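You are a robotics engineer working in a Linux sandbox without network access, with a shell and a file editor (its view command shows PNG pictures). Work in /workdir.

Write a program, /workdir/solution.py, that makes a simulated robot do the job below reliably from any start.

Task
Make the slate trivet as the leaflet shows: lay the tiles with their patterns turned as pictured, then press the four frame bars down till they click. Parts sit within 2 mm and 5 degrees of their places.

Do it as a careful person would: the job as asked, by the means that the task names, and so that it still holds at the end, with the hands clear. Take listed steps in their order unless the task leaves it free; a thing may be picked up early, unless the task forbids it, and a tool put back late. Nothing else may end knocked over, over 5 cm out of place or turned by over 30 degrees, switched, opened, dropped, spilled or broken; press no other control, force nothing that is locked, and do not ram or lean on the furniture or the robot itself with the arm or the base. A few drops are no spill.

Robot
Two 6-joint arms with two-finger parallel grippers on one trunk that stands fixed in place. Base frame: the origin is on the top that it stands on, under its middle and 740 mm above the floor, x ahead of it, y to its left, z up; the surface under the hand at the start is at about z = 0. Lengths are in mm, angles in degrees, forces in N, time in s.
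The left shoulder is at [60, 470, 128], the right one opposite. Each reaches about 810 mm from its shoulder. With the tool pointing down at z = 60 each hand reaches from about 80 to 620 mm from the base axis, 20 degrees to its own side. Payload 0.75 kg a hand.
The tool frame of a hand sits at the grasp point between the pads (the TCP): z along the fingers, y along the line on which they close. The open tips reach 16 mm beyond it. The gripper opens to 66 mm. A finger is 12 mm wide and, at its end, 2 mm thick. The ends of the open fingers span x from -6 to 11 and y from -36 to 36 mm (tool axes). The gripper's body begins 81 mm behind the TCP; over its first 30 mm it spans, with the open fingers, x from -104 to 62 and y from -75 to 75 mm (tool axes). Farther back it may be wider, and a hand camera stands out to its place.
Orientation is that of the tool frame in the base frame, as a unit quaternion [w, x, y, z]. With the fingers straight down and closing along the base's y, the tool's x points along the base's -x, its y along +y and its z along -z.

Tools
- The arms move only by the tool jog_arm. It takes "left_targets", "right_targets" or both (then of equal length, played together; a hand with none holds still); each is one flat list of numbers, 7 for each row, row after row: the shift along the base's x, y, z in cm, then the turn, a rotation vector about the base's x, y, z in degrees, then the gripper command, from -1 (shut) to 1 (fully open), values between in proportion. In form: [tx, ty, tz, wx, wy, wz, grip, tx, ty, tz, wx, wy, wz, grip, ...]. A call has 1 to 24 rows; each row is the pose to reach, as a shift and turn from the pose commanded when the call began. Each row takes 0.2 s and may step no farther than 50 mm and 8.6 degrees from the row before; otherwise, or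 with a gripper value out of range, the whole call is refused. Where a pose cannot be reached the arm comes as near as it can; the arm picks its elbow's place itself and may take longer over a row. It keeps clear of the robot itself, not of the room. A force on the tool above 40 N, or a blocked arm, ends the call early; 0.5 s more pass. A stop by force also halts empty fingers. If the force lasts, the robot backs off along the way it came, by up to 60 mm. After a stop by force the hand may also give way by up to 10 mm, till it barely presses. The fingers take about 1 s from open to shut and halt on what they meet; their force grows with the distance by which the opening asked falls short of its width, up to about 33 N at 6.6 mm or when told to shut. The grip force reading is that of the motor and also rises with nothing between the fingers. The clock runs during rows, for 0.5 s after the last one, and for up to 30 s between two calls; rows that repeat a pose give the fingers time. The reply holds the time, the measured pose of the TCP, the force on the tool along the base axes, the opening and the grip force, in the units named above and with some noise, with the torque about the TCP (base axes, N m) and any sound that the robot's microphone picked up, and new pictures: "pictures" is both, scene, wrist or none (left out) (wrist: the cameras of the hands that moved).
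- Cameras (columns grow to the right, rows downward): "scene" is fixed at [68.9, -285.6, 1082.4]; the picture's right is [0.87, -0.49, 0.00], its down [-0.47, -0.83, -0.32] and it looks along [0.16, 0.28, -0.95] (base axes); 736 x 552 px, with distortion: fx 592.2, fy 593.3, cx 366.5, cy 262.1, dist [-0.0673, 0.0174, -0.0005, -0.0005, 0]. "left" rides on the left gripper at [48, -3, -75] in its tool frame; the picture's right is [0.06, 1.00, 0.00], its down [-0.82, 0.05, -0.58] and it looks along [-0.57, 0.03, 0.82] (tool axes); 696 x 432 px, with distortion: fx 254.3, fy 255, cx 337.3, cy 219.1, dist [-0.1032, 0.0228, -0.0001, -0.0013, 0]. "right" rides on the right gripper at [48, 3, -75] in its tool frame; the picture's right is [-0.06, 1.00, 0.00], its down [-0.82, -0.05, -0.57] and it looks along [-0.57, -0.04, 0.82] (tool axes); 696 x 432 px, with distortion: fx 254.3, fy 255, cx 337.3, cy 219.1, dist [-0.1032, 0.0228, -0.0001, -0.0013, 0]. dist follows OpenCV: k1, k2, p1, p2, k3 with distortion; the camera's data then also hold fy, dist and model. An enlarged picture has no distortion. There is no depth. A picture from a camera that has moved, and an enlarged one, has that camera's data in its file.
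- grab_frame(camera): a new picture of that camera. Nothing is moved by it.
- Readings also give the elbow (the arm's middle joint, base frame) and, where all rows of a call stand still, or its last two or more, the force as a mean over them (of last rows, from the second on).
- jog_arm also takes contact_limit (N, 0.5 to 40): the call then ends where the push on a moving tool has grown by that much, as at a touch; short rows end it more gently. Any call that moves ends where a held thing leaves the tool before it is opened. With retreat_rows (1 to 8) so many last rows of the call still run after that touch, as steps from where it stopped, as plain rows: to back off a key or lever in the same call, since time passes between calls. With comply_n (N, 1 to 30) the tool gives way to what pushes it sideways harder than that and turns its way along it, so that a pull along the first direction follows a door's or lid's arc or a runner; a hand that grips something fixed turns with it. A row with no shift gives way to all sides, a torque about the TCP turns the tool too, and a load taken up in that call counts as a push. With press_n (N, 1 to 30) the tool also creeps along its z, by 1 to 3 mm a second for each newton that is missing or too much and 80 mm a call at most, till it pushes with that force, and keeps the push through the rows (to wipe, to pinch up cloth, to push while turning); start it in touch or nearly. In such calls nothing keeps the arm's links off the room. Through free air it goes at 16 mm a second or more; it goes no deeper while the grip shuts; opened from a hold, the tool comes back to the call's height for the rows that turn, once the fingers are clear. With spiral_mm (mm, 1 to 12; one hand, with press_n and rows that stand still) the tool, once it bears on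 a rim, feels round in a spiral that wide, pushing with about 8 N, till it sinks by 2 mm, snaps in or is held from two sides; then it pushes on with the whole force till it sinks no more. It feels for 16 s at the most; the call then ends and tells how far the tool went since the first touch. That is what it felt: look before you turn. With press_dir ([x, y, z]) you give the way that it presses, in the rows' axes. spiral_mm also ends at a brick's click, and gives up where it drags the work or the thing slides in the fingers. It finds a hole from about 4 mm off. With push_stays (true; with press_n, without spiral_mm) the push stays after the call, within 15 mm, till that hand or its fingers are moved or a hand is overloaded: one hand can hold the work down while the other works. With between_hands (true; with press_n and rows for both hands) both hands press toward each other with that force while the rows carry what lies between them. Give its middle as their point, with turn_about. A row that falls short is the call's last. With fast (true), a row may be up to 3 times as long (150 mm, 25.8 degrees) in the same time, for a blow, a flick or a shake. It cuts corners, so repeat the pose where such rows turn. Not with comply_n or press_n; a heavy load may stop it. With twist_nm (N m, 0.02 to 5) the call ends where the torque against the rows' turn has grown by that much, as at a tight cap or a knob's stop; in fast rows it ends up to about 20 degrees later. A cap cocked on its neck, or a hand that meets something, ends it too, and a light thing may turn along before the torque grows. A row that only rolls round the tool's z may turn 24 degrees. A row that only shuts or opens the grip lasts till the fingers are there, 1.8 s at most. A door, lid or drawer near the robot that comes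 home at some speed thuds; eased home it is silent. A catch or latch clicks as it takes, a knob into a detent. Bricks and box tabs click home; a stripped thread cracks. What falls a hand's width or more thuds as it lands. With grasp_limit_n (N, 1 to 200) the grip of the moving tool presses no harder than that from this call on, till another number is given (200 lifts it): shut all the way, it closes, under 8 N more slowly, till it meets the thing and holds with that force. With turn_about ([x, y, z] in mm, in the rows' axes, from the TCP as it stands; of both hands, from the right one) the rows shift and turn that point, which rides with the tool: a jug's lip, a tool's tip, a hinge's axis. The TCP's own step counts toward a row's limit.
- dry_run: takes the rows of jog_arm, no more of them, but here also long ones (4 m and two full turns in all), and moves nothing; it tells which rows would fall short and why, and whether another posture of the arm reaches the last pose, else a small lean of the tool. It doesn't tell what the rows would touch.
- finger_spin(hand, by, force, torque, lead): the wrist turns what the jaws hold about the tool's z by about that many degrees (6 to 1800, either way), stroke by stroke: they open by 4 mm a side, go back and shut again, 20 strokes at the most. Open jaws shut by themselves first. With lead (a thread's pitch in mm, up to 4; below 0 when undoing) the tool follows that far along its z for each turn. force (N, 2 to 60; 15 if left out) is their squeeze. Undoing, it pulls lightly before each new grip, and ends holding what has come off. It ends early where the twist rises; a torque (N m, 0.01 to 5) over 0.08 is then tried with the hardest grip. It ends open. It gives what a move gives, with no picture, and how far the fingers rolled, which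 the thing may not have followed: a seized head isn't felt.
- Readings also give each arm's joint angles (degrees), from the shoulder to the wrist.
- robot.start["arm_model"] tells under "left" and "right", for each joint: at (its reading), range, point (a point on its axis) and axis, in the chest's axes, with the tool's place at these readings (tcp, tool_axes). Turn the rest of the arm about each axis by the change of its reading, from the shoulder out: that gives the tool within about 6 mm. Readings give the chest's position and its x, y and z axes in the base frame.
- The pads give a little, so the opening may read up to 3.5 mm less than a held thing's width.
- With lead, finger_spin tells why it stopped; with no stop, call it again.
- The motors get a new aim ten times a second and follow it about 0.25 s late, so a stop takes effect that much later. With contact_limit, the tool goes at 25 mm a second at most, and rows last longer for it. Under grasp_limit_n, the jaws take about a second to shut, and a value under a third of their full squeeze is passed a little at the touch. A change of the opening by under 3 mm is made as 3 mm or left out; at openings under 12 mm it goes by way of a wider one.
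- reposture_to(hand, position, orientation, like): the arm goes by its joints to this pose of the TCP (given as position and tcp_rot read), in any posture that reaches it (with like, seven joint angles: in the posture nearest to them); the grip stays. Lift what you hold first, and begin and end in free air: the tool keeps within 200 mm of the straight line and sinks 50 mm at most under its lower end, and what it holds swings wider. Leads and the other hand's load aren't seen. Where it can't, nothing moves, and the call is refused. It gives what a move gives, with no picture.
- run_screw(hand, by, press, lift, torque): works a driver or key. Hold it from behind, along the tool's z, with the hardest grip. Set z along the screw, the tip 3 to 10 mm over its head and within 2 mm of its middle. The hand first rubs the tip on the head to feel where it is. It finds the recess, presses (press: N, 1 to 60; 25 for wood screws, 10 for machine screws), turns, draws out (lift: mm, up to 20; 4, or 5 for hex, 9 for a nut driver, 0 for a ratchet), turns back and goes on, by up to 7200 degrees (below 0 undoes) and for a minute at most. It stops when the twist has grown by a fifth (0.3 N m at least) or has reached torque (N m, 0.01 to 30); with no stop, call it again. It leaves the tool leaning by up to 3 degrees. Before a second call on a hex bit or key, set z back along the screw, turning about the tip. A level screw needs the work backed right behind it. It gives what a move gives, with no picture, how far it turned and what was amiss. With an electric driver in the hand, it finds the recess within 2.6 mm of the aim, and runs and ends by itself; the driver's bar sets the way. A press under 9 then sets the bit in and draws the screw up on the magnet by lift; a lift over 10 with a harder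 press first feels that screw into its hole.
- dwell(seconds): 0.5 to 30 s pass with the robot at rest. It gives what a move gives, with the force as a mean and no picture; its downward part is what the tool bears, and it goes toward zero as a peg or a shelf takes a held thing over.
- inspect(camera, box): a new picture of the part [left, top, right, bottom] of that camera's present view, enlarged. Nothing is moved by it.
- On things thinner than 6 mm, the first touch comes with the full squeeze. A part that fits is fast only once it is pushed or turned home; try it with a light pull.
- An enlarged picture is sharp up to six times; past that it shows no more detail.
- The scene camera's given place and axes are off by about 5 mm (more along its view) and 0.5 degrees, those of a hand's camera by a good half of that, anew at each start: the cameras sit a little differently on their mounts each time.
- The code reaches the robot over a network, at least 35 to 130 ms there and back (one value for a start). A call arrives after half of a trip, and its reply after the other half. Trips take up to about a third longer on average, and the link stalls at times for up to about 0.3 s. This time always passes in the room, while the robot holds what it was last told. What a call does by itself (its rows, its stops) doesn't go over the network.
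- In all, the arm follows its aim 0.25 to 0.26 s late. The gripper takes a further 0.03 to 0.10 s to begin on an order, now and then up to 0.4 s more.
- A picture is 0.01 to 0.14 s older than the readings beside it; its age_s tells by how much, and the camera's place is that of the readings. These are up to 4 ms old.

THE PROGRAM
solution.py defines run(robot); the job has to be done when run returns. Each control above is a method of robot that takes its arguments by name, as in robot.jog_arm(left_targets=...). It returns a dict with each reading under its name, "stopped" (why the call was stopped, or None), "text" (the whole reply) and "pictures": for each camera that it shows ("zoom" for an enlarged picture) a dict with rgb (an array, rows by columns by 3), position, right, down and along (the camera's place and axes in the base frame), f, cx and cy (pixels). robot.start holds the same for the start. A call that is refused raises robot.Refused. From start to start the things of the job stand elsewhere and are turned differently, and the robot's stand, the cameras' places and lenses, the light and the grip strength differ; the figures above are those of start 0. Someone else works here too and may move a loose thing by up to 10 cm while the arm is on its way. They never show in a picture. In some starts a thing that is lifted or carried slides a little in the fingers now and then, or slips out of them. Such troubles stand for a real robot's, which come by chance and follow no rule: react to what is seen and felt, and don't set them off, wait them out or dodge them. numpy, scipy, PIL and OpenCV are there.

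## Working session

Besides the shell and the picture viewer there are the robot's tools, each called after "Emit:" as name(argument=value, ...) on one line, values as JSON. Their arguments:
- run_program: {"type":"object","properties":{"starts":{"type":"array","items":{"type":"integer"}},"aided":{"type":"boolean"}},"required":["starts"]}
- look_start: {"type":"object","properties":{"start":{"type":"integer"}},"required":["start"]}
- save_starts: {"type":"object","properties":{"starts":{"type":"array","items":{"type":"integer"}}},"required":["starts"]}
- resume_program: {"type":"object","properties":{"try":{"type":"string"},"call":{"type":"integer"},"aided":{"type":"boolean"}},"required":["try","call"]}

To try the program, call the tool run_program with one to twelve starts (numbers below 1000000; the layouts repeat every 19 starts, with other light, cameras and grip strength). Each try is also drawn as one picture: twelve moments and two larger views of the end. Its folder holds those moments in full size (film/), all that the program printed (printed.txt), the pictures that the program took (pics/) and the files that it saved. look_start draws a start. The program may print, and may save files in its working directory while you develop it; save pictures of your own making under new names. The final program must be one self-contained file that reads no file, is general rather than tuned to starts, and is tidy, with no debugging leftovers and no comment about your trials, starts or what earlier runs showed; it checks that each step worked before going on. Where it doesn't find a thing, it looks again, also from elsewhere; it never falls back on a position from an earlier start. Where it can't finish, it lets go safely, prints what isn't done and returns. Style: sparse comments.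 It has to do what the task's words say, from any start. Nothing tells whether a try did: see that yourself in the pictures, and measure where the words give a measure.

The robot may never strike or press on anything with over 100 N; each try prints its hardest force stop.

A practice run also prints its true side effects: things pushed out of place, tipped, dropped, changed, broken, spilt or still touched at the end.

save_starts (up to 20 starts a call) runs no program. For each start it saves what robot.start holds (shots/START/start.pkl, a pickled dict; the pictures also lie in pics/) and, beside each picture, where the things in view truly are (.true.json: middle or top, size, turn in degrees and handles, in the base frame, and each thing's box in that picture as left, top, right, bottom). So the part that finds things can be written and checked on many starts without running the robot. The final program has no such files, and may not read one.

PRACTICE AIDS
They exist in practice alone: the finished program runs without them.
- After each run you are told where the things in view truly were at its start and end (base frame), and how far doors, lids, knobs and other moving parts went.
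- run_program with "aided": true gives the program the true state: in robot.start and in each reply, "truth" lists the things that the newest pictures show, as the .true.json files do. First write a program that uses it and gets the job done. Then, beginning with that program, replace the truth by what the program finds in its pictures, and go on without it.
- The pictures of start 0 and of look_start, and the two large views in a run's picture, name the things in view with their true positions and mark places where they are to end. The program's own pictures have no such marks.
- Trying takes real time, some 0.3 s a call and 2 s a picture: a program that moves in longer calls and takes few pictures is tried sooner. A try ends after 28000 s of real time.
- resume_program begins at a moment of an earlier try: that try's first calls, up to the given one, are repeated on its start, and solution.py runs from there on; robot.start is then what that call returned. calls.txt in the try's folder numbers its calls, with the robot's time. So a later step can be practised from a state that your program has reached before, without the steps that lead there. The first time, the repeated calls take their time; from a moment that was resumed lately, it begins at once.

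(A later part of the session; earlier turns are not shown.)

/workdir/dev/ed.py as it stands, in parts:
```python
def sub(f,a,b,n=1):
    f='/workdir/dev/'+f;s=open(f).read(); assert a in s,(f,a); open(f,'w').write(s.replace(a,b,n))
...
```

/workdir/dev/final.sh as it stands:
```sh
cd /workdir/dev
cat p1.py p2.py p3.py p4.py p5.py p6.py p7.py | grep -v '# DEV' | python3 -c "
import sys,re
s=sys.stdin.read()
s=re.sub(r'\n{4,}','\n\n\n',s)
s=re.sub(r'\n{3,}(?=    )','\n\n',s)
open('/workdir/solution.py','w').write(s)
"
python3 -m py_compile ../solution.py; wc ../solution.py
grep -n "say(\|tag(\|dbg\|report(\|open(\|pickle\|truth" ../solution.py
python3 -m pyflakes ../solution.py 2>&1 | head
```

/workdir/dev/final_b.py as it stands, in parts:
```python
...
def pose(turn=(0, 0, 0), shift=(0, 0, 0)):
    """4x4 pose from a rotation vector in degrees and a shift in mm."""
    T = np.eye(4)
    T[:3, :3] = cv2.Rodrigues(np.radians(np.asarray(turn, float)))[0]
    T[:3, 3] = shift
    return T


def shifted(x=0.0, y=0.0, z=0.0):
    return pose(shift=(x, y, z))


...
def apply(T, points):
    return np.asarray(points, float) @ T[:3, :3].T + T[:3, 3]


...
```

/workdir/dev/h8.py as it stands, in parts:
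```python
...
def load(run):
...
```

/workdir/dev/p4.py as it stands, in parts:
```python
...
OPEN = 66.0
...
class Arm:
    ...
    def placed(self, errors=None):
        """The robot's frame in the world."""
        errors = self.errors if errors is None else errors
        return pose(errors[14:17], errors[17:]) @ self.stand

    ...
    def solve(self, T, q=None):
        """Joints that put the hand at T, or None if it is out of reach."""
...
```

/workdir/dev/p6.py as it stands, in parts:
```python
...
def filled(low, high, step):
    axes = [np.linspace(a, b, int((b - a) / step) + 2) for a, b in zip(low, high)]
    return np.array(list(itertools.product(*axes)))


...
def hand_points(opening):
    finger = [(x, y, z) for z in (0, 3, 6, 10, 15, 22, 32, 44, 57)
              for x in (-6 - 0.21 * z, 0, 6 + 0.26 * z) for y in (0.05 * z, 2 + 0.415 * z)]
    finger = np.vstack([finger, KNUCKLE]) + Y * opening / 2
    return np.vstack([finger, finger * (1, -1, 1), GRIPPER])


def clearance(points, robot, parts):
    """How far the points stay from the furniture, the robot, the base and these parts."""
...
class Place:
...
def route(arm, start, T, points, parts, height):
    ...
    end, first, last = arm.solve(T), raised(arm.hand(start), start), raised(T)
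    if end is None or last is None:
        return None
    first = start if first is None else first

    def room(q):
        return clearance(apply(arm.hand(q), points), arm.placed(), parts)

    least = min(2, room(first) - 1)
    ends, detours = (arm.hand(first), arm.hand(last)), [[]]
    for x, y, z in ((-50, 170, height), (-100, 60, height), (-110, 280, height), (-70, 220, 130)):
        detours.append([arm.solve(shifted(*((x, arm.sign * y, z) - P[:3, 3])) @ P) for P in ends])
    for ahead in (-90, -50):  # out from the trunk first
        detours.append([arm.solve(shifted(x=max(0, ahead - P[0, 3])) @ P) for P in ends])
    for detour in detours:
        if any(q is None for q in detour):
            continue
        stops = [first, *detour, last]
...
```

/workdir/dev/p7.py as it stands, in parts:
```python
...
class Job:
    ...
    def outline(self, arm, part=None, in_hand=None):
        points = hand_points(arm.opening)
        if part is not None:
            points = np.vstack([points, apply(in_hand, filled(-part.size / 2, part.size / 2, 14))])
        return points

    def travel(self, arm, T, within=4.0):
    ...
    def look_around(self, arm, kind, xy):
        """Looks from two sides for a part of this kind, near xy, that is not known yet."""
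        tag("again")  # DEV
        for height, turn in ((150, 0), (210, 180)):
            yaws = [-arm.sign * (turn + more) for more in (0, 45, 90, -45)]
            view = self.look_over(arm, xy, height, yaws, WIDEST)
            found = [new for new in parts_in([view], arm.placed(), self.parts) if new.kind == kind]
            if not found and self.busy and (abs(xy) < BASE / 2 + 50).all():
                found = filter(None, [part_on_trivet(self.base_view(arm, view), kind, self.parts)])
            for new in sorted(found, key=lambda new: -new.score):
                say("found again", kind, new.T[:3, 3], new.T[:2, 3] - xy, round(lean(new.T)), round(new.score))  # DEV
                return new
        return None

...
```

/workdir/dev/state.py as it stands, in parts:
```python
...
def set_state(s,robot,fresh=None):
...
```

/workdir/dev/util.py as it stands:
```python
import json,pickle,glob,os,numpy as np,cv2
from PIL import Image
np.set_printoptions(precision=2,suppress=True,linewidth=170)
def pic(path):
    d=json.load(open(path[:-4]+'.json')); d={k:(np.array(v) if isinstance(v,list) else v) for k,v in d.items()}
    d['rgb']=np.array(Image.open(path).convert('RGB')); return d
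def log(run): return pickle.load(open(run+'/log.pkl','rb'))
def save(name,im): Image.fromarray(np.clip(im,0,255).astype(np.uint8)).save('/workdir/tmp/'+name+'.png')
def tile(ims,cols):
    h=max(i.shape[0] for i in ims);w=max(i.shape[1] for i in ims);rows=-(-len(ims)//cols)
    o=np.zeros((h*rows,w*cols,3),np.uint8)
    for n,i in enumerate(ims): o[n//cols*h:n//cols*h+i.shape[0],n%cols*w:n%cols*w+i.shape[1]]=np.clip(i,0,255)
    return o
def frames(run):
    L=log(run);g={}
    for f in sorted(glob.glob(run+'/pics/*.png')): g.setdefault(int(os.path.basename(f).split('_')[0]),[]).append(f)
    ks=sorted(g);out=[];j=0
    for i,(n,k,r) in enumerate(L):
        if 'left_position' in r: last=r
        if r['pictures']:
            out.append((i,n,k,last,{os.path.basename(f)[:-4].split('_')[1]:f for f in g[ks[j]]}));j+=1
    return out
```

```bash
cd /workdir/dev; cp p6.py p6_v9.py; cp p7.py p7_v9.py; cat ed.py; python3 - <<'E'
from ed import *
sub('p6.py',"    least = min(2, room(first) - 1)\n","    least = min(3, room(first), max(room(last), -3)) - 1\n")
sub('p7.py',"""        points = hand_points(arm.opening)
        if part is not None:
            points = np.vstack([points, apply(in_hand, filled(-part.size / 2, part.size / 2, 14))])
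        return points
""","""        if part is None:
            return hand_points(arm.grip)
        return np.vstack([hand_points(arm.opening), apply(in_hand, filled(-part.size / 2, part.size / 2, 14))])
""")
sub('p7.py',"for more in (0, 45, 90, -45)]","for more in (0, 45, 90, -45, -90, 135)]")
E
cat > i6.py <<'E'
from lib import *
for run in ('032_start98','032_start101','032_start96'):
  S=pickle.load(open(f'/workdir/runs/{run}/states.pkl','rb'));ks=sorted(S)
  j=set_state(S[ks[len(ks)//2]],None); j.held=None
  def lookpose(arm,xy,height,yaws):
    for back, pitch, yaw in itertools.product((0, 40, 80), (0, -15), yaws):
        aim = pose(Z * yaw, (*xy, 0)) @ pose(Y * pitch) @ shifted(10 - 0.12 * height - back, 0, height)
        if arm.solve(aim) is None or clearance(apply(aim, hand_points(OPEN)), arm.placed(), []) < 5:
            continue
        return yaw
  print(run)
  for arm in j.arms:
    for x in (-200,-100,0,100):
        print(arm.side,x,[[lookpose(arm,(x,y*arm.sign),h,[-arm.sign*(t+m) for m in (0,45,90,-45,-90,135)]) for h,t in ((150,0),(210,180))] for y in (-150,-75,0,100,200,300,380)])
E
python3 i6.py
```

```text
def sub(f,a,b,n=1):
    f='/workdir/dev/'+f;s=open(f).read(); assert a in s,(f,a); open(f,'w').write(s.replace(a,b,n))
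def between(f,a,b,new):
    f='/workdir/dev/'+f;s=open(f).read(); i=s.index(a); k=s.index(b,i+1) if b else len(s); open(f,'w').write(s[:i]+new+s[k:])
032_start98
left -200 [[-90, -90], [-90, -90], [0, -135], [0, -225], [0, -180], [0, -180], [90, -225]]
left -100 [[-45, -90], [-45, -90], [0, -135], [0, -180], [0, -180], [0, -180], [0, -180]]
left 0 [[None, None], [-45, -90], [-45, -90], [0, -180], [0, -180], [0, -180], [0, -180]]
left 100 [[None, None], [-45, None], [-45, -90], [0, -90], [0, -180], [0, -180], [0, -180]]
right -200 [[90, 135], [90, 135], [0, 225], [0, 180], [0, 180], [-90, 270], [None, 270]]
right -100 [[45, 90], [0, 135], [0, 180], [0, 180], [0, 180], [0, 225], [-90, 225]]
right 0 [[45, 90], [0, 90], [0, 135], [0, 180], [0, 180], [0, 180], [0, 225]]
right 100 [[45, 90], [45, 90], [0, 90], [0, 180], [0, 180], [0, 180], [0, 225]]
032_start101
left -200 [[-45, -90], [0, -135], [0, -180], [0, -180], [0, -180], [90, -180], [-135, -225]]
left -100 [[-45, -90], [0, -135], [0, -180], [0, -180], [0, -180], [0, -180], [0, -225]]
left 0 [[-45, -90], [0, -90], [0, -90], [0, -180], [0, -180], [0, -180], [0, -225]]
left 100 [[-45, None], [-45, -90], [0, -90], [0, -90], [0, -180], [0, -180], [0, -225]]
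right -200 [[90, 90], [45, 90], [0, 135], [0, 180], [0, 180], [0, 180], [45, 180]]
right -100 [[90, 90], [90, 90], [0, 90], [0, 180], [0, 180], [0, 180], [0, 180]]
right 0 [[None, None], [45, 90], [45, 90], [0, 90], [0, 180], [0, 180], [0, 180]]
right 100 [[None, None], [None, None], [45, None], [0, 90], [0, 90], [0, 180], [0, 180]]
032_start96
left -200 [[-135, -135], [-135, -135], [-135, -180], [-45, -225], [0, -180], [45, -180], [None, -180]]
left -100 [[-90, -90], [0, -135], [0, -180], [0, -180], [0, -180], [0, -180], [90, -180]]
left 0 [[-45, -90], [-45, -90], [0, -135], [0, -180], [0, -180], [0, -180], [0, -180]]
left 100 [[-45, None], [-45, -90], [0, -90], [0, -180], [0, -180], [0, -180], [0, -180]]
right -200 [[135, 135], [135, 135], [135, 180], [45, 180], [0, 180], [-45, 180], [None, 225]]
right -100 [[90, 90], [90, 135], [0, 180], [0, 180], [0, 180], [0, 180], [-90, 180]]
right 0 [[45, 90], [45, 90], [0, 135], [0, 180], [0, 180], [0, 180], [0, 180]]
right 100 [[45, None], [45, 90], [0, 90], [0, 180], [0, 180], [0, 180], [0, 180]]
```

```bash
cd /workdir/dev; sh final.sh; cp ../solution.py final_c.py; awk 'length>120' ../solution.py | head
```

```text
 1756 11191 85760 ../solution.py
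python3.13: No module named pyflakes
```

Emit:
run_program(starts=[101,98,106,107,108,109,110,111,112,113,114,115])

```text
start 101: the program ran to its end; ended at 1738 s after 857 calls; force stops 0; side effects: none; picture: runs/033_start101/film.png
truly, at the start (base frame, mm): corner tile middle [373.0, 230.0, 17.0], turned 2.0 degrees; rust tile middle [172.0, 305.0, 11.0], turned -95.0 degrees; rust tile middle [293.0, -212.0, 17.0], turned -88.0 degrees; corner tile middle [488.0, -195.0, 17.0], turned 79.0 degrees; gray tile middle [453.0, 312.0, 17.0], turned -87.0 degrees; half sun tile middle [492.0, -307.0, 17.0], turned -9.0 degrees; half sun tile middle [198.0, 89.0, 17.0], turned 142.0 degrees; gray tile middle [293.0, -130.0, 17.0], turned -93.0 degrees; corner tile middle [366.0, -163.0, 17.0], turned 11.0 degrees; rust tile middle [482.0, 246.0, 17.0], turned 91.0 degrees; rust tile middle [453.0, -130.0, 17.0], turned -91.0 degrees; corner tile middle [352.0, 306.0, 17.0], turned -117.0 degrees; long frame bar middle [242.0, 344.0, 18.0], turned 89.0 degrees; long frame bar middle [181.0, -141.0, 8.0], turned -90.0 degrees; short frame bar middle [365.0, 425.0, 16.0], turned -39.0 degrees; short frame bar middle [389.0, -383.0, 8.0], turned 133.0 degrees
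truly, at the end (base frame, mm): corner tile middle [328.0, 127.0, 27.0], turned -90.0 degrees; rust tile middle [329.0, 77.0, 27.0], turned -90.0 degrees; rust tile middle [432.0, 25.0, 27.0], turned -90.0 degrees; corner tile middle [432.0, -27.0, 27.0], turned 90.0 degrees; gray tile middle [380.0, 127.0, 27.0], turned -90.0 degrees; half sun tile middle [380.0, 76.0, 27.0], turned -90.0 degrees; half sun tile middle [380.0, 25.0, 27.0], turned 90.0 degrees; gray tile middle [381.0, -26.0, 27.0], turned -90.0 degrees; corner tile middle [329.0, -26.0, 27.0], turned 0.0 degrees; rust tile middle [431.0, 76.0, 27.0], turned 90.0 degrees; rust tile middle [329.0, 25.0, 27.0], turned -90.0 degrees; corner tile middle [431.0, 128.0, 27.0], turned -179.0 degrees; long frame bar middle [293.0, 51.0, 28.0], turned 90.0 degrees; long frame bar middle [467.0, 51.0, 28.0], turned -90.0 degrees; short frame bar middle [380.0, 164.0, 28.0], turned -90.0 degrees; short frame bar middle [380.0, -62.0, 28.0], turned -90.0 degrees

start 98: the program ran to its end; ended at 1550 s after 771 calls; force stops 0; side effects: none; picture: runs/033_start98/film.png
truly, at the start (base frame, mm): corner tile middle [323.0, 130.0, 17.0], turned 2.0 degrees; rust tile middle [243.0, 212.0, 17.0], turned -93.0 degrees; rust tile middle [458.0, -315.0, 13.0], turned -161.0 degrees; corner tile middle [339.0, -232.0, 17.0], turned 2.0 degrees; gray tile middle [403.0, 212.0, 17.0], turned -87.0 degrees; half sun tile middle [242.0, -217.0, 17.0], turned 36.0 degrees; half sun tile middle [243.0, 130.0, 17.0], turned -89.0 degrees; gray tile middle [270.0, -465.0, 5.0], turned -99.0 degrees; corner tile middle [448.0, -392.0, 16.0], turned 4.0 degrees; rust tile middle [431.0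, 145.0, 17.0], turned 77.0 degrees; rust tile middle [428.0, -241.0, 17.0], turned 12.0 degrees; corner tile middle [323.0, 212.0, 17.0], turned -86.0 degrees; long frame bar middle [173.0, 90.0, 18.0], turned -90.0 degrees; long frame bar middle [151.0, -200.0, 18.0], turned -91.0 degrees; short frame bar middle [392.0, 289.0, 18.0], turned 75.0 degrees; short frame bar middle [262.0, -385.0, 18.0], turned 88.0 degrees
truly, at the end (base frame, mm): corner tile middle [281.0, 27.0, 27.0], turned -90.0 degrees; rust tile middle [282.0, -23.0, 27.0], turned -90.0 degrees; rust tile middle [282.0, -75.0, 27.0], turned -90.0 degrees; corner tile middle [281.0, -126.0, 27.0], turned 0.0 degrees; gray tile middle [332.0, 28.0, 27.0], turned -90.0 degrees; half sun tile middle [332.0, -75.0, 27.0], turned 90.0 degrees; half sun tile middle [332.0, -24.0, 27.0], turned -90.0 degrees; gray tile middle [332.0, -126.0, 27.0], turned -90.0 degrees; corner tile middle [384.0, -126.0, 27.0], turned 90.0 degrees; rust tile middle [384.0, -24.0, 27.0], turned 0.0 degrees; rust tile middle [384.0, -75.0, 27.0], turned 0.0 degrees; corner tile middle [384.0, 27.0, 27.0], turned -180.0 degrees; long frame bar middle [245.0, -49.0, 28.0], turned -90.0 degrees; long frame bar middle [420.0, -49.0, 28.0], turned -90.0 degrees; short frame bar middle [332.0, 64.0, 28.0], turned 90.0 degrees; short frame bar middle [333.0, -162.0, 28.0], turned 90.0 degrees

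start 106: the program ran to its end; ended at 1457 s after 738 calls; force stops 0; side effects: none; picture: runs/033_start106/film.png
truly, at the start (base frame, mm): corner tile middle [373.0, 180.0, 17.0], turned 2.0 degrees; rust tile middle [202.0, 300.0, 17.0], turned 177.0 degrees; rust tile middle [360.0, -271.0, 17.0], turned -13.0 degrees; corner tile middle [402.0, -194.0, 17.0], turned 93.0 degrees; gray tile middle [453.0, 262.0, 17.0], turned -87.0 degrees; half sun tile middle [480.0, -261.0, 17.0], turned 113.0 degrees; half sun tile middle [286.0, 259.0, 17.0], turned -158.0 degrees; gray tile middle [300.0, -397.0, 5.0], turned 75.0 degrees; corner tile middle [432.0, -391.0, 11.0], turned 18.0 degrees; rust tile middle [498.0, 185.0, 16.0], turned 176.0 degrees; rust tile middle [477.0, -184.0, 17.0], turned -127.0 degrees; corner tile middle [373.0, 262.0, 17.0], turned -86.0 degrees; long frame bar middle [223.0, 140.0, 18.0], turned -90.0 degrees; long frame bar middle [190.0, -143.0, 16.0], turned -98.0 degrees; short frame bar middle [466.0, 374.0, 16.0], turned 55.0 degrees; short frame bar middle [375.0, -335.0, 18.0], turned -90.0 degrees
truly, at the end (base frame, mm): corner tile middle [329.0, 76.0, 27.0], turned -90.0 degrees; rust tile middle [329.0, 25.0, 27.0], turned -180.0 degrees; rust tile middle [330.0, -26.0, 27.0], turned 0.0 degrees; corner tile middle [433.0, -77.0, 27.0], turned 90.0 degrees; gray tile middle [380.0, 76.0, 27.0], turned -90.0 degrees; half sun tile middle [381.0, -26.0, 27.0], turned 90.0 degrees; half sun tile middle [381.0, 25.0, 27.0], turned -89.0 degrees; gray tile middle [382.0, -77.0, 27.0], turned 90.0 degrees; corner tile middle [331.0, -77.0, 27.0], turned 0.0 degrees; rust tile middle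 [432.0, 26.0, 27.0], turned -180.0 degrees; rust tile middle [432.0, -26.0, 27.0], turned -89.0 degrees; corner tile middle [432.0, 77.0, 27.0], turned -179.0 degrees; long frame bar middle [468.0, 0.0, 28.0], turned -90.0 degrees; long frame bar middle [294.0, -1.0, 28.0], turned -90.0 degrees; short frame bar middle [380.0, 113.0, 28.0], turned 90.0 degrees; short frame bar middle [382.0, -113.0, 28.0], turned -90.0 degrees

start 107: the program ran to its end; ended at 1630 s after 827 calls; force stops 0; side effects: none; picture: runs/033_start107/film.png
truly, at the start (base frame, mm): corner tile middle [323.0, 230.0, 17.0], turned 2.0 degrees; rust tile middle [235.0, 352.0, 17.0], turned 58.0 degrees; rust tile middle [291.0, -228.0, 17.0], turned 153.0 degrees; corner tile middle [262.0, -356.0, 5.0], turned 153.0 degrees; gray tile middle [407.0, 343.0, 17.0], turned 49.0 degrees; half sun tile middle [339.0, -122.0, 17.0], turned -115.0 degrees; half sun tile middle [243.0, 230.0, 17.0], turned -89.0 degrees; gray tile middle [243.0, -130.0, 17.0], turned -93.0 degrees; corner tile middle [341.0, -347.0, 11.0], turned -46.0 degrees; rust tile middle [403.0, 230.0, 17.0], turned -88.0 degrees; rust tile middle [438.0, -137.0, 17.0], turned -144.0 degrees; corner tile middle [323.0, 312.0, 17.0], turned -86.0 degrees; long frame bar middle [173.0, 190.0, 18.0], turned -90.0 degrees; long frame bar middle [114.0, -115.0, 8.0], turned -84.0 degrees; short frame bar middle [407.0, 438.0, 8.0], turned 77.0 degrees; short frame bar middle [325.0, -285.0, 18.0], turned -90.0 degrees
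truly, at the end (base frame, mm): corner tile middle [281.0, 126.0, 27.0], turned -90.0 degrees; rust tile middle [281.0, 75.0, 27.0], turned 90.0 degrees; rust tile middle [281.0, 23.0, 27.0], turned -180.0 degrees; corner tile middle [384.0, -27.0, 27.0], turned 90.0 degrees; gray tile middle [331.0, 127.0, 27.0], turned 90.0 degrees; half sun tile middle [332.0, 24.0, 27.0], turned 90.0 degrees; half sun tile middle [332.0, 75.0, 27.0], turned -90.0 degrees; gray tile middle [332.0, -28.0, 27.0], turned -90.0 degrees; corner tile middle [281.0, -27.0, 27.0], turned 0.0 degrees; rust tile middle [383.0, 76.0, 27.0], turned -90.0 degrees; rust tile middle [383.0, 24.0, 27.0], turned -180.0 degrees; corner tile middle [383.0, 126.0, 27.0], turned -180.0 degrees; long frame bar middle [245.0, 49.0, 28.0], turned -90.0 degrees; long frame bar middle [419.0, 50.0, 28.0], turned -90.0 degrees; short frame bar middle [332.0, 162.0, 28.0], turned -90.0 degrees; short frame bar middle [332.0, -64.0, 28.0], turned -90.0 degrees
Setback: the left arm was stopped: stopped in row 15 (left hand): the held thing left the tool; the commanded pose is now the measured one.
Setback: the left arm was stopped: stopped in row 13 (left hand): the held thing left the tool; the commanded pose is now the measured one.

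start 108: the program ran to its end; ended at 1392 s after 730 calls; force stops 0; side effects: none; picture: runs/033_start108/film.png
truly, at the start (base frame, mm): corner tile middle [135.0, -20.0, 17.0], turned -160.0 degrees; rust tile middle [73.0, 224.0, 11.0], turned -172.0 degrees; rust tile middle [205.0, -227.0, 17.0], turned 171.0 degrees; corner tile middle [283.0, -352.0, 5.0], turned 155.0 degrees; gray tile middle [389.0, 311.0, 17.0], turned -131.0 degrees; half sun tile middle [410.0, -281.0, 13.0], turned 10.0 degrees; half sun tile middle [288.0, 243.0, 17.0], turned -103.0 degrees; gray tile middle [228.0, -124.0, 17.0], turned 106.0 degrees; corner tile middle [278.0, -227.0, 17.0], turned -74.0 degrees; rust tile middle [390.0, 219.0, 17.0], turned 123.0 degrees; rust tile middle [360.0, -207.0, 17.0], turned 41.0 degrees; corner tile middle [170.0, 258.0, 17.0], turned 176.0 degrees; long frame bar middle [112.0, 323.0, 18.0], turned 0.0 degrees; long frame bar middle [76.0, 4.0, 6.0], turned -90.0 degrees; short frame bar middle [303.0, 432.0, 16.0], turned 140.0 degrees; short frame bar middle [275.0, -285.0, 18.0], turned -90.0 degrees
truly, at the end (base frame, mm): corner tile middle [229.0, 126.0, 27.0], turned -90.0 degrees; rust tile middle [332.0, 75.0, 27.0], turned 180.0 degrees; rust tile middle [230.0, 23.0, 27.0], turned 180.0 degrees; corner tile middle [332.0, -28.0, 27.0], turned 89.0 degrees; gray tile middle [282.0, 126.0, 27.0], turned 180.0 degrees; half sun tile middle [281.0, 24.0, 27.0], turned 90.0 degrees; half sun tile middle [282.0, 75.0, 27.0], turned -90.0 degrees; gray tile middle [280.0, -27.0, 27.0], turned 90.0 degrees; corner tile middle [230.0, -27.0, 27.0], turned 0.0 degrees; rust tile middle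 [230.0, 75.0, 27.0], turned 89.0 degrees; rust tile middle [332.0, 23.0, 27.0], turned 0.0 degrees; corner tile middle [333.0, 126.0, 27.0], turned 180.0 degrees; long frame bar middle [194.0, 50.0, 28.0], turned -90.0 degrees; long frame bar middle [368.0, 49.0, 28.0], turned -90.0 degrees; short frame bar middle [281.0, 162.0, 28.0], turned 90.0 degrees; short frame bar middle [281.0, -64.0, 28.0], turned -90.0 degrees

start 109: the program ran to its end; ended at 1423 s after 742 calls; force stops 0; side effects: none; picture: runs/033_start109/film.png
truly, at the start (base frame, mm): corner tile middle [72.0, 221.0, 11.0], turned 170.0 degrees; rust tile middle [194.0, 322.0, 17.0], turned 133.0 degrees; rust tile middle [207.0, -409.0, 5.0], turned -83.0 degrees; corner tile middle [273.0, -180.0, 17.0], turned -92.0 degrees; gray tile middle [391.0, 251.0, 17.0], turned -164.0 degrees; half sun tile middle [410.0, -330.0, 12.0], turned -4.0 degrees; half sun tile middle [193.0, 180.0, 17.0], turned -89.0 degrees; gray tile middle [193.0, -180.0, 17.0], turned -93.0 degrees; corner tile middle [270.0, -284.0, 17.0], turned 9.0 degrees; rust tile middle [353.0, 180.0, 17.0], turned -88.0 degrees; rust tile middle [353.0, -180.0, 17.0], turned -91.0 degrees; corner tile middle [275.0, 190.0, 17.0], turned -5.0 degrees; long frame bar middle [123.0, 140.0, 18.0], turned -90.0 degrees; long frame bar middle [80.0, -207.0, 15.0], turned -109.0 degrees; short frame bar middle [292.0, 381.0, 16.0], turned -143.0 degrees; short frame bar middle [348.0, -328.0, 18.0], turned -1.0 degrees
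truly, at the end (base frame, mm): corner tile middle [334.0, 78.0, 27.0], turned 180.0 degrees; rust tile middle [333.0, 25.0, 27.0], turned 90.0 degrees; rust tile middle [231.0, -25.0, 27.0], turned -90.0 degrees; corner tile middle [333.0, -77.0, 27.0], turned 90.0 degrees; gray tile middle [283.0, 77.0, 27.0], turned 180.0 degrees; half sun tile middle [282.0, -25.0, 27.0], turned 90.0 degrees; half sun tile middle [282.0, 26.0, 27.0], turned -90.0 degrees; gray tile middle [282.0, -77.0, 27.0], turned -90.0 degrees; corner tile middle [231.0, -76.0, 27.0], turned 0.0 degrees; rust tile middle [231.0, 26.0, 27.0], turned -90.0 degrees; rust tile middle [333.0, -26.0, 27.0], turned -90.0 degrees; corner tile middle [231.0, 77.0, 27.0], turned -90.0 degrees; long frame bar middle [195.0, 0.0, 28.0], turned -90.0 degrees; long frame bar middle [369.0, 0.0, 28.0], turned -90.0 degrees; short frame bar middle [282.0, 113.0, 28.0], turned -90.0 degrees; short frame bar middle [282.0, -113.0, 28.0], turned -90.0 degrees

start 110: the program ran to its end; ended at 1380 s after 709 calls; force stops 0; side effects: none; picture: runs/033_start110/film.png
truly, at the start (base frame, mm): corner tile middle [323.0, 180.0, 17.0], turned 2.0 degrees; rust tile middle [222.0, 283.0, 17.0], turned 23.0 degrees; rust tile middle [312.0, -178.0, 17.0], turned 112.0 degrees; corner tile middle [408.0, -191.0, 17.0], turned 153.0 degrees; gray tile middle [407.0, 283.0, 17.0], turned 69.0 degrees; half sun tile middle [403.0, -262.0, 17.0], turned -178.0 degrees; half sun tile middle [193.0, -58.0, 17.0], turned -75.0 degrees; gray tile middle [243.0, -180.0, 17.0], turned -93.0 degrees; corner tile middle [248.0, -248.0, 17.0], turned -176.0 degrees; rust tile middle [179.0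, 41.0, 17.0], turned -175.0 degrees; rust tile middle [325.0, -413.0, 5.0], turned 20.0 degrees; corner tile middle [323.0, 262.0, 17.0], turned -86.0 degrees; long frame bar middle [146.0, 218.0, 18.0], turned 79.0 degrees; long frame bar middle [168.0, -231.0, 18.0], turned 81.0 degrees; short frame bar middle [325.0, 335.0, 18.0], turned -90.0 degrees; short frame bar middle [439.0, -360.0, 18.0], turned -130.0 degrees
truly, at the end (base frame, mm): corner tile middle [281.0, 78.0, 27.0], turned -90.0 degrees; rust tile middle [383.0, 27.0, 27.0], turned 0.0 degrees; rust tile middle [383.0, -25.0, 27.0], turned 90.0 degrees; corner tile middle [384.0, -75.0, 27.0], turned 90.0 degrees; gray tile middle [331.0, 79.0, 27.0], turned 90.0 degrees; half sun tile middle [332.0, -24.0, 27.0], turned 90.0 degrees; half sun tile middle [331.0, 27.0, 27.0], turned -90.0 degrees; gray tile middle [332.0, -76.0, 27.0], turned -90.0 degrees; corner tile middle [281.0, -75.0, 27.0], turned 0.0 degrees; rust tile middle [281.0, 28.0, 27.0], turned -180.0 degrees; rust tile middle [280.0, -24.0, 27.0], turned 0.0 degrees; corner tile middle [383.0, 79.0, 27.0], turned -180.0 degrees; long frame bar middle [419.0, 2.0, 28.0], turned -90.0 degrees; long frame bar middle [245.0, 1.0, 28.0], turned 90.0 degrees; short frame bar middle [332.0, 115.0, 28.0], turned -90.0 degrees; short frame bar middle [332.0, -111.0, 28.0], turned -90.0 degrees

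start 111: the program ran to its end; ended at 1549 s after 799 calls; force stops 0; side effects: none; picture: runs/033_start111/film.png
truly, at the start (base frame, mm): corner tile middle [310.0, 193.0, 17.0], turned 13.0 degrees; rust tile middle [293.0, 262.0, 17.0], turned -93.0 degrees; rust tile middle [299.0, -228.0, 17.0], turned 101.0 degrees; corner tile middle [380.0, -173.0, 17.0], turned 14.0 degrees; gray tile middle [453.0, 262.0, 17.0], turned -87.0 degrees; half sun tile middle [505.0, -257.0, 14.0], turned 94.0 degrees; half sun tile middle [174.0, 44.0, 11.0], turned -176.0 degrees; gray tile middle [343.0, -417.0, 5.0], turned -178.0 degrees; corner tile middle [373.0, -262.0, 17.0], turned 88.0 degrees; rust tile middle [384.0, 188.0, 17.0], turned 84.0 degrees; rust tile middle [511.0, -335.0, 12.0], turned 169.0 degrees; corner tile middle [489.0, 177.0, 17.0], turned 103.0 degrees; long frame bar middle [241.0, 146.0, 18.0], turned -90.0 degrees; long frame bar middle [162.0, -169.0, 8.0], turned -83.0 degrees; short frame bar middle [349.0, 385.0, 14.0], turned -66.0 degrees; short frame bar middle [311.0, -330.0, 18.0], turned -95.0 degrees
truly, at the end (base frame, mm): corner tile middle [330.0, 76.0, 27.0], turned -90.0 degrees; rust tile middle [433.0, 25.0, 27.0], turned -90.0 degrees; rust tile middle [329.0, -27.0, 27.0], turned 90.0 degrees; corner tile middle [330.0, -77.0, 27.0], turned 0.0 degrees; gray tile middle [381.0, 76.0, 27.0], turned -90.0 degrees; half sun tile middle [381.0, -27.0, 27.0], turned 90.0 degrees; half sun tile middle [381.0, 25.0, 27.0], turned -90.0 degrees; gray tile middle [381.0, -78.0, 27.0], turned 180.0 degrees; corner tile middle [432.0, -78.0, 27.0], turned 90.0 degrees; rust tile middle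 [330.0, 25.0, 27.0], turned 90.0 degrees; rust tile middle [432.0, -26.0, 27.0], turned 180.0 degrees; corner tile middle [432.0, 77.0, 27.0], turned 180.0 degrees; long frame bar middle [294.0, -1.0, 28.0], turned -90.0 degrees; long frame bar middle [469.0, -1.0, 28.0], turned -90.0 degrees; short frame bar middle [381.0, 112.0, 28.0], turned -90.0 degrees; short frame bar middle [381.0, -114.0, 28.0], turned -90.0 degrees

start 112: the program ran to its end; ended at 1403 s after 720 calls; force stops 0; side effects: none; picture: runs/033_start112/film.png
truly, at the start (base frame, mm): corner tile middle [323.0, 230.0, 17.0], turned 2.0 degrees; rust tile middle [243.0, 312.0, 17.0], turned -93.0 degrees; rust tile middle [283.0, -224.0, 17.0], turned -102.0 degrees; corner tile middle [462.0, -211.0, 13.0], turned -133.0 degrees; gray tile middle [403.0, 312.0, 17.0], turned -87.0 degrees; half sun tile middle [342.0, -345.0, 11.0], turned 24.0 degrees; half sun tile middle [243.0, 230.0, 17.0], turned -89.0 degrees; gray tile middle [292.0, -128.0, 17.0], turned 100.0 degrees; corner tile middle [362.0, -227.0, 17.0], turned -135.0 degrees; rust tile middle [426.0, 218.0, 17.0], turned -155.0 degrees; rust tile middle [403.0, -130.0, 17.0], turned -91.0 degrees; corner tile middle [319.0, 341.0, 17.0], turned 136.0 degrees; long frame bar middle [173.0, 190.0, 18.0], turned -90.0 degrees; long frame bar middle [173.0, -90.0, 18.0], turned -90.0 degrees; short frame bar middle [451.0, 376.0, 17.0], turned 94.0 degrees; short frame bar middle [325.0, -285.0, 18.0], turned -90.0 degrees
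truly, at the end (base frame, mm): corner tile middle [280.0, 128.0, 27.0], turned -90.0 degrees; rust tile middle [383.0, 77.0, 27.0], turned -90.0 degrees; rust tile middle [280.0, 77.0, 27.0], turned -90.0 degrees; corner tile middle [281.0, -26.0, 27.0], turned 0.0 degrees; gray tile middle [332.0, 129.0, 27.0], turned -90.0 degrees; half sun tile middle [332.0, 26.0, 27.0], turned 90.0 degrees; half sun tile middle [332.0, 77.0, 27.0], turned -90.0 degrees; gray tile middle [332.0, -26.0, 27.0], turned 90.0 degrees; corner tile middle [384.0, -26.0, 27.0], turned 90.0 degrees; rust tile middle [383.0, 25.0, 27.0], turned -180.0 degrees; rust tile middle [281.0, 26.0, 27.0], turned -90.0 degrees; corner tile middle [383.0, 129.0, 27.0], turned -180.0 degrees; long frame bar middle [419.0, 51.0, 28.0], turned -90.0 degrees; long frame bar middle [245.0, 51.0, 28.0], turned -90.0 degrees; short frame bar middle [332.0, 164.0, 28.0], turned 90.0 degrees; short frame bar middle [332.0, -62.0, 28.0], turned -90.0 degrees
Setback: the left arm was stopped: stopped in row 6 (left hand): the held thing left the tool; the commanded pose is now the measured one.

start 113: the program ran to its end; ended at 1421 s after 711 calls; force stops 0; side effects: none; picture: runs/033_start113/film.png
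truly, at the start (base frame, mm): corner tile middle [373.0, 230.0, 17.0], turned 2.0 degrees; rust tile middle [312.0, 324.0, 17.0], turned -179.0 degrees; rust tile middle [387.0, -378.0, 5.0], turned -134.0 degrees; corner tile middle [373.0, -130.0, 17.0], turned -92.0 degrees; gray tile middle [476.0, 320.0, 17.0], turned 52.0 degrees; half sun tile middle [418.0, -202.0, 17.0], turned -46.0 degrees; half sun tile middle [293.0, 230.0, 17.0], turned -89.0 degrees; gray tile middle [302.0, -231.0, 17.0], turned 161.0 degrees; corner tile middle [299.0, -339.0, 11.0], turned 9.0 degrees; rust tile middle [453.0, 230.0, 17.0], turned -88.0 degrees; rust tile middle [453.0, -130.0, 17.0], turned -91.0 degrees; corner tile middle [218.0, 359.0, 17.0], turned 35.0 degrees; long frame bar middle [223.0, 190.0, 18.0], turned -90.0 degrees; long frame bar middle [223.0, -90.0, 18.0], turned -90.0 degrees; short frame bar middle [470.0, 429.0, 10.0], turned 83.0 degrees; short frame bar middle [472.0, -276.0, 18.0], turned -91.0 degrees
truly, at the end (base frame, mm): corner tile middle [329.0, 127.0, 27.0], turned -90.0 degrees; rust tile middle [330.0, 76.0, 27.0], turned 180.0 degrees; rust tile middle [433.0, 25.0, 27.0], turned 180.0 degrees; corner tile middle [330.0, -26.0, 27.0], turned 0.0 degrees; gray tile middle [381.0, 127.0, 27.0], turned 90.0 degrees; half sun tile middle [381.0, 24.0, 27.0], turned 89.0 degrees; half sun tile middle [381.0, 75.0, 27.0], turned -90.0 degrees; gray tile middle [380.0, -27.0, 27.0], turned 180.0 degrees; corner tile middle [432.0, -27.0, 27.0], turned 90.0 degrees; rust tile middle [432.0, 76.0, 27.0], turned -91.0 degrees; rust tile middle [329.0, 25.0, 27.0], turned -90.0 degrees; corner tile middle [432.0, 127.0, 27.0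], turned 180.0 degrees; long frame bar middle [468.0, 50.0, 28.0], turned -90.0 degrees; long frame bar middle [294.0, 50.0, 28.0], turned -90.0 degrees; short frame bar middle [381.0, 163.0, 28.0], turned 90.0 degrees; short frame bar middle [381.0, -63.0, 28.0], turned -90.0 degrees
Setback: the right arm was stopped: stopped in row 10 (right hand): the held thing left the tool; the commanded pose is now the measured one.
Setback: the right arm was stopped: stopped in row 11 (right hand): the held thing left the tool; the commanded pose is now the measured one.

start 114: the program ran to its end; ended at 1492 s after 784 calls; force stops 0; side effects: none; picture: runs/033_start114/film.png
truly, at the start (base frame, mm): corner tile middle [373.0, 180.0, 17.0], turned 2.0 degrees; rust tile middle [283.0, 257.0, 17.0], turned -176.0 degrees; rust tile middle [293.0, -262.0, 17.0], turned -88.0 degrees; corner tile middle [396.0, -187.0, 17.0], turned 114.0 degrees; gray tile middle [474.0, 236.0, 17.0], turned 91.0 degrees; half sun tile middle [442.0, -292.0, 17.0], turned -59.0 degrees; half sun tile middle [209.0, 52.0, 17.0], turned -37.0 degrees; gray tile middle [356.0, -272.0, 17.0], turned -90.0 degrees; corner tile middle [467.0, -371.0, 15.0], turned 74.0 degrees; rust tile middle [464.0, 169.0, 17.0], turned 79.0 degrees; rust tile middle [516.0, -288.0, 11.0], turned -1.0 degrees; corner tile middle [373.0, 262.0, 17.0], turned -86.0 degrees; long frame bar middle [212.0, 289.0, 18.0], turned -94.0 degrees; long frame bar middle [223.0, -140.0, 18.0], turned -90.0 degrees; short frame bar middle [487.0, 363.0, 18.0], turned -116.0 degrees; short frame bar middle [333.0, -419.0, 13.0], turned 32.0 degrees
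truly, at the end (base frame, mm): corner tile middle [331.0, 77.0, 27.0], turned -90.0 degrees; rust tile middle [331.0, 26.0, 27.0], turned 179.0 degrees; rust tile middle [331.0, -25.0, 27.0], turned -90.0 degrees; corner tile middle [434.0, -76.0, 27.0], turned 90.0 degrees; gray tile middle [382.0, 77.0, 27.0], turned -180.0 degrees; half sun tile middle [382.0, -25.0, 27.0], turned 89.0 degrees; half sun tile middle [383.0, 26.0, 27.0], turned -90.0 degrees; gray tile middle [382.0, -77.0, 27.0], turned -90.0 degrees; corner tile middle [331.0, -76.0, 27.0], turned 0.0 degrees; rust tile middle [434.0, 26.0, 27.0], turned 90.0 degrees; rust tile middle [433.0, -25.0, 27.0], turned 0.0 degrees; corner tile middle [433.0, 77.0, 27.0], turned -180.0 degrees; long frame bar middle [470.0, 0.0, 28.0], turned 90.0 degrees; long frame bar middle [295.0, 0.0, 28.0], turned -90.0 degrees; short frame bar middle [382.0, 113.0, 28.0], turned -90.0 degrees; short frame bar middle [382.0, -113.0, 28.0], turned 90.0 degrees
Setback: the left arm was stopped: stopped in row 4 (left hand): the held thing left the tool; the commanded pose is now the measured one.
Setback: the left arm was stopped: stopped in row 5 (left hand): the held thing left the tool; the commanded pose is now the measured one.

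start 115: the program ran to its end; ended at 1400 s after 719 calls; force stops 0; side effects: none; picture: runs/033_start115/film.png
truly, at the start (base frame, mm): corner tile middle [273.0, 180.0, 17.0], turned 2.0 degrees; rust tile middle [184.0, 319.0, 17.0], turned -153.0 degrees; rust tile middle [193.0, -262.0, 17.0], turned -88.0 degrees; corner tile middle [229.0, -400.0, 5.0], turned -95.0 degrees; gray tile middle [353.0, 262.0, 17.0], turned -87.0 degrees; half sun tile middle [393.0, -302.0, 17.0], turned 109.0 degrees; half sun tile middle [181.0, 191.0, 17.0], turned 88.0 degrees; gray tile middle [193.0, -180.0, 17.0], turned -93.0 degrees; corner tile middle [283.0, -252.0, 17.0], turned 105.0 degrees; rust tile middle [380.0, 190.0, 17.0], turned 23.0 degrees; rust tile middle [312.0, -398.0, 5.0], turned 28.0 degrees; corner tile middle [273.0, 262.0, 17.0], turned -86.0 degrees; long frame bar middle [118.0, 197.0, 18.0], turned 95.0 degrees; long frame bar middle [123.0, -140.0, 18.0], turned -90.0 degrees; short frame bar middle [353.0, 387.0, 13.0], turned 106.0 degrees; short frame bar middle [310.0, -201.0, 18.0], turned -90.0 degrees
truly, at the end (base frame, mm): corner tile middle [231.0, 77.0, 27.0], turned -90.0 degrees; rust tile middle [230.0, 26.0, 27.0], turned 180.0 degrees; rust tile middle [231.0, -26.0, 27.0], turned -90.0 degrees; corner tile middle [230.0, -76.0, 27.0], turned 0.0 degrees; gray tile middle [281.0, 77.0, 27.0], turned -90.0 degrees; half sun tile middle [282.0, 26.0, 27.0], turned -90.0 degrees; half sun tile middle [282.0, -25.0, 27.0], turned 90.0 degrees; gray tile middle [282.0, -76.0, 27.0], turned -90.0 degrees; corner tile middle [333.0, -77.0, 27.0], turned 90.0 degrees; rust tile middle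 [333.0, 25.0, 27.0], turned 0.0 degrees; rust tile middle [333.0, -26.0, 27.0], turned 0.0 degrees; corner tile middle [333.0, 78.0, 27.0], turned -179.0 degrees; long frame bar middle [369.0, 0.0, 28.0], turned 90.0 degrees; long frame bar middle [194.0, 0.0, 28.0], turned -90.0 degrees; short frame bar middle [282.0, 113.0, 28.0], turned 90.0 degrees; short frame bar middle [282.0, -113.0, 28.0], turned -90.0 degrees
```

View /workdir/runs/033_start114/film.png

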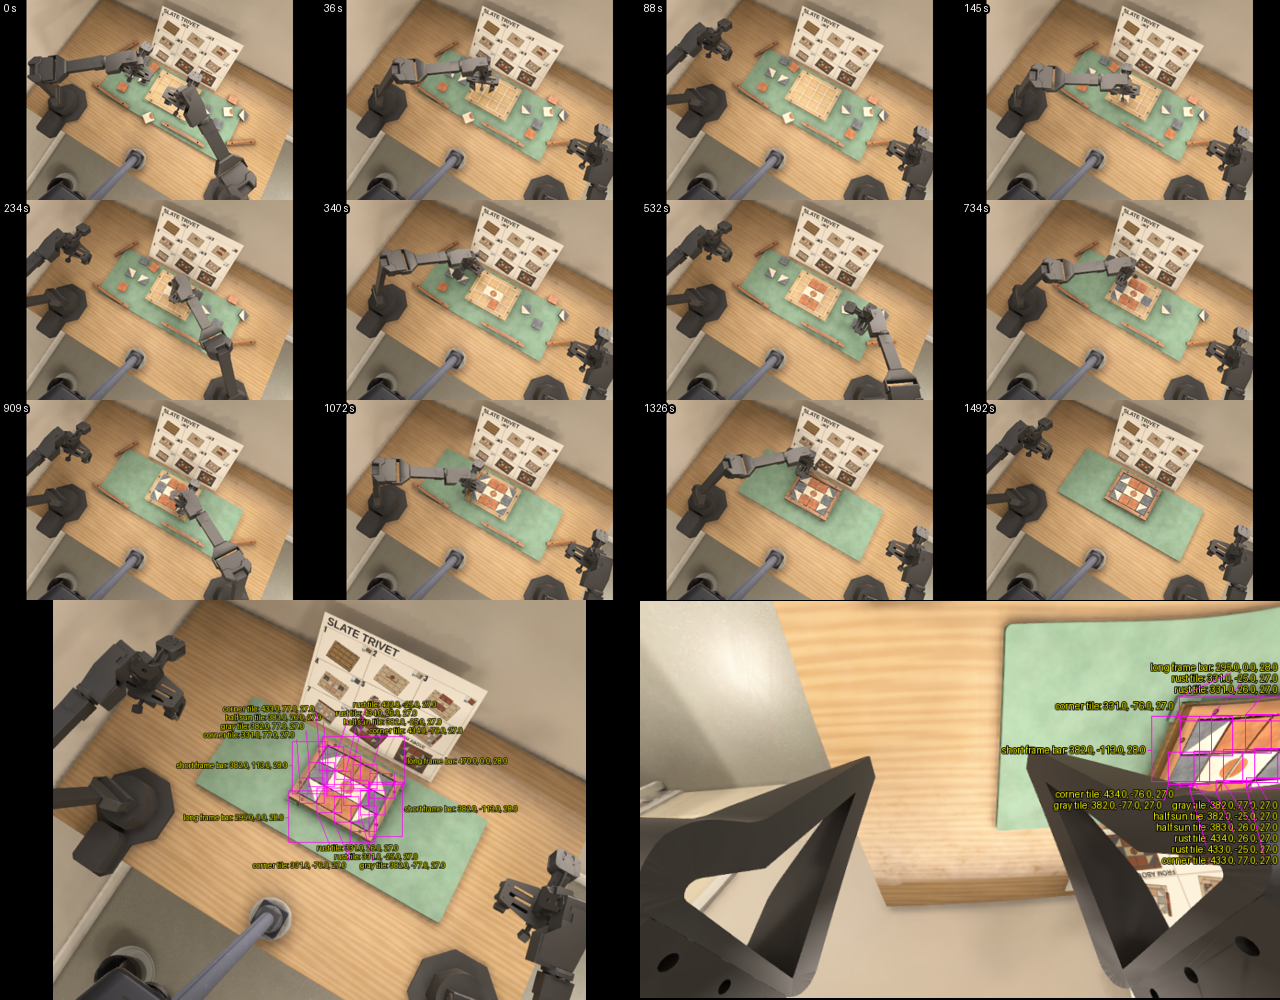

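```bash
cd /workdir; grep -c "" runs/033_*/printed.txt; grep -l "Not done" runs/033_*/printed.txt; sed -n 1,30p solution.py; grep -n "#" solution.py | cut -c1-150
```

```text
runs/033_start101/printed.txt:0
runs/033_start106/printed.txt:0
runs/033_start107/printed.txt:2
runs/033_start108/printed.txt:0
runs/033_start109/printed.txt:0
runs/033_start110/printed.txt:0
runs/033_start111/printed.txt:0
runs/033_start112/printed.txt:1
runs/033_start113/printed.txt:2
runs/033_start114/printed.txt:2
runs/033_start115/printed.txt:0
runs/033_start98/printed.txt:0
"""Lays the tiles of the slate trivet and presses its frame bars home.

Every part is found in pictures by fitting its edges. The hand cameras measure the
part and the base together, so that the soft arms' errors drop out.
"""
import itertools
from collections import Counter, namedtuple

import cv2
import numpy as np
from scipy.spatial.transform import Rotation

X, Y, Z = np.eye(3)


# ---------------------------------------------------------------- poses

def pose(turn=(0, 0, 0), shift=(0, 0, 0)):
    """4x4 pose from a rotation vector in degrees and a shift in mm."""
    T = np.eye(4)
    T[:3, :3] = cv2.Rodrigues(np.radians(np.asarray(turn, float)))[0]
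    T[:3, 3] = shift
    return T


def shifted(x=0.0, y=0.0, z=0.0):
    return pose(shift=(x, y, z))


def frame(axes, origin):
16:# ---------------------------------------------------------------- poses
82:# ---------------------------------------------------------------- edge fitting
249:# ---------------------------------------------------------------- the things
250:# World frame: origin in the middle of the base's top face, x away from the robot, z up.
251:# Hand frame: origin between the fingertips, z up the fingers, y along the jaws, camera at -x.
298:# The patterns end just short of the sides named with them, and stand in for those sides.
356:# ---------------------------------------------------------------- the arms
364:STIFFNESS = np.array([1.0, 3.5, 2.5, 1.5, 2.5, 1.0])  # N m per degree
367:# Spread of an arm's unknowns: joint zeros, sag, hand mount, and the robot's pose in the world.
591:# ---------------------------------------------------------------- finding things
624:        self.face, self.top = None, None  # a bar's grain as last seen, and before it was first lifted
696:    if (abs(T[:2, 3]) < BASE / 2 + 5).all():  # the base's pale rim and its pegs have a bar's edges
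767:    # A bar clicks only the right way up; one that has rolled off the mat has its top facing outward.
846:        elif 24 < reach < 44:  # the half disc of a sun whose cream looks like the table
884:# ---------------------------------------------------------------- planning
1021:    for ahead in (-90, -50):  # out from the trunk first
1033:# ---------------------------------------------------------------- the job
1055:    # ------------------------------------------------------------ getting about
1097:    # ------------------------------------------------------------ looking
1179:        for view in views:  # glare hides a part from one side only
1242:    # ------------------------------------------------------------ choosing
1269:            return np.inf  # held elsewhere than at a hole, a bar pivots in the fingers when it meets the peg
1350:        if best is None:  # a bar that cannot be rolled from where it lies is moved as it is first
1355:    # ------------------------------------------------------------ taking and carrying
1476:    # ------------------------------------------------------------ tiles
1535:        framed = any(other.part for other in self.places[12:])  # a bar's edges beside a tile mimic a tilt
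1560:    # ------------------------------------------------------------ bars
1645:    # ------------------------------------------------------------ the whole
1722:        if sum(arm.sounds.pop("pop", 0) for arm in self.arms):  # a bar has sprung loose
```

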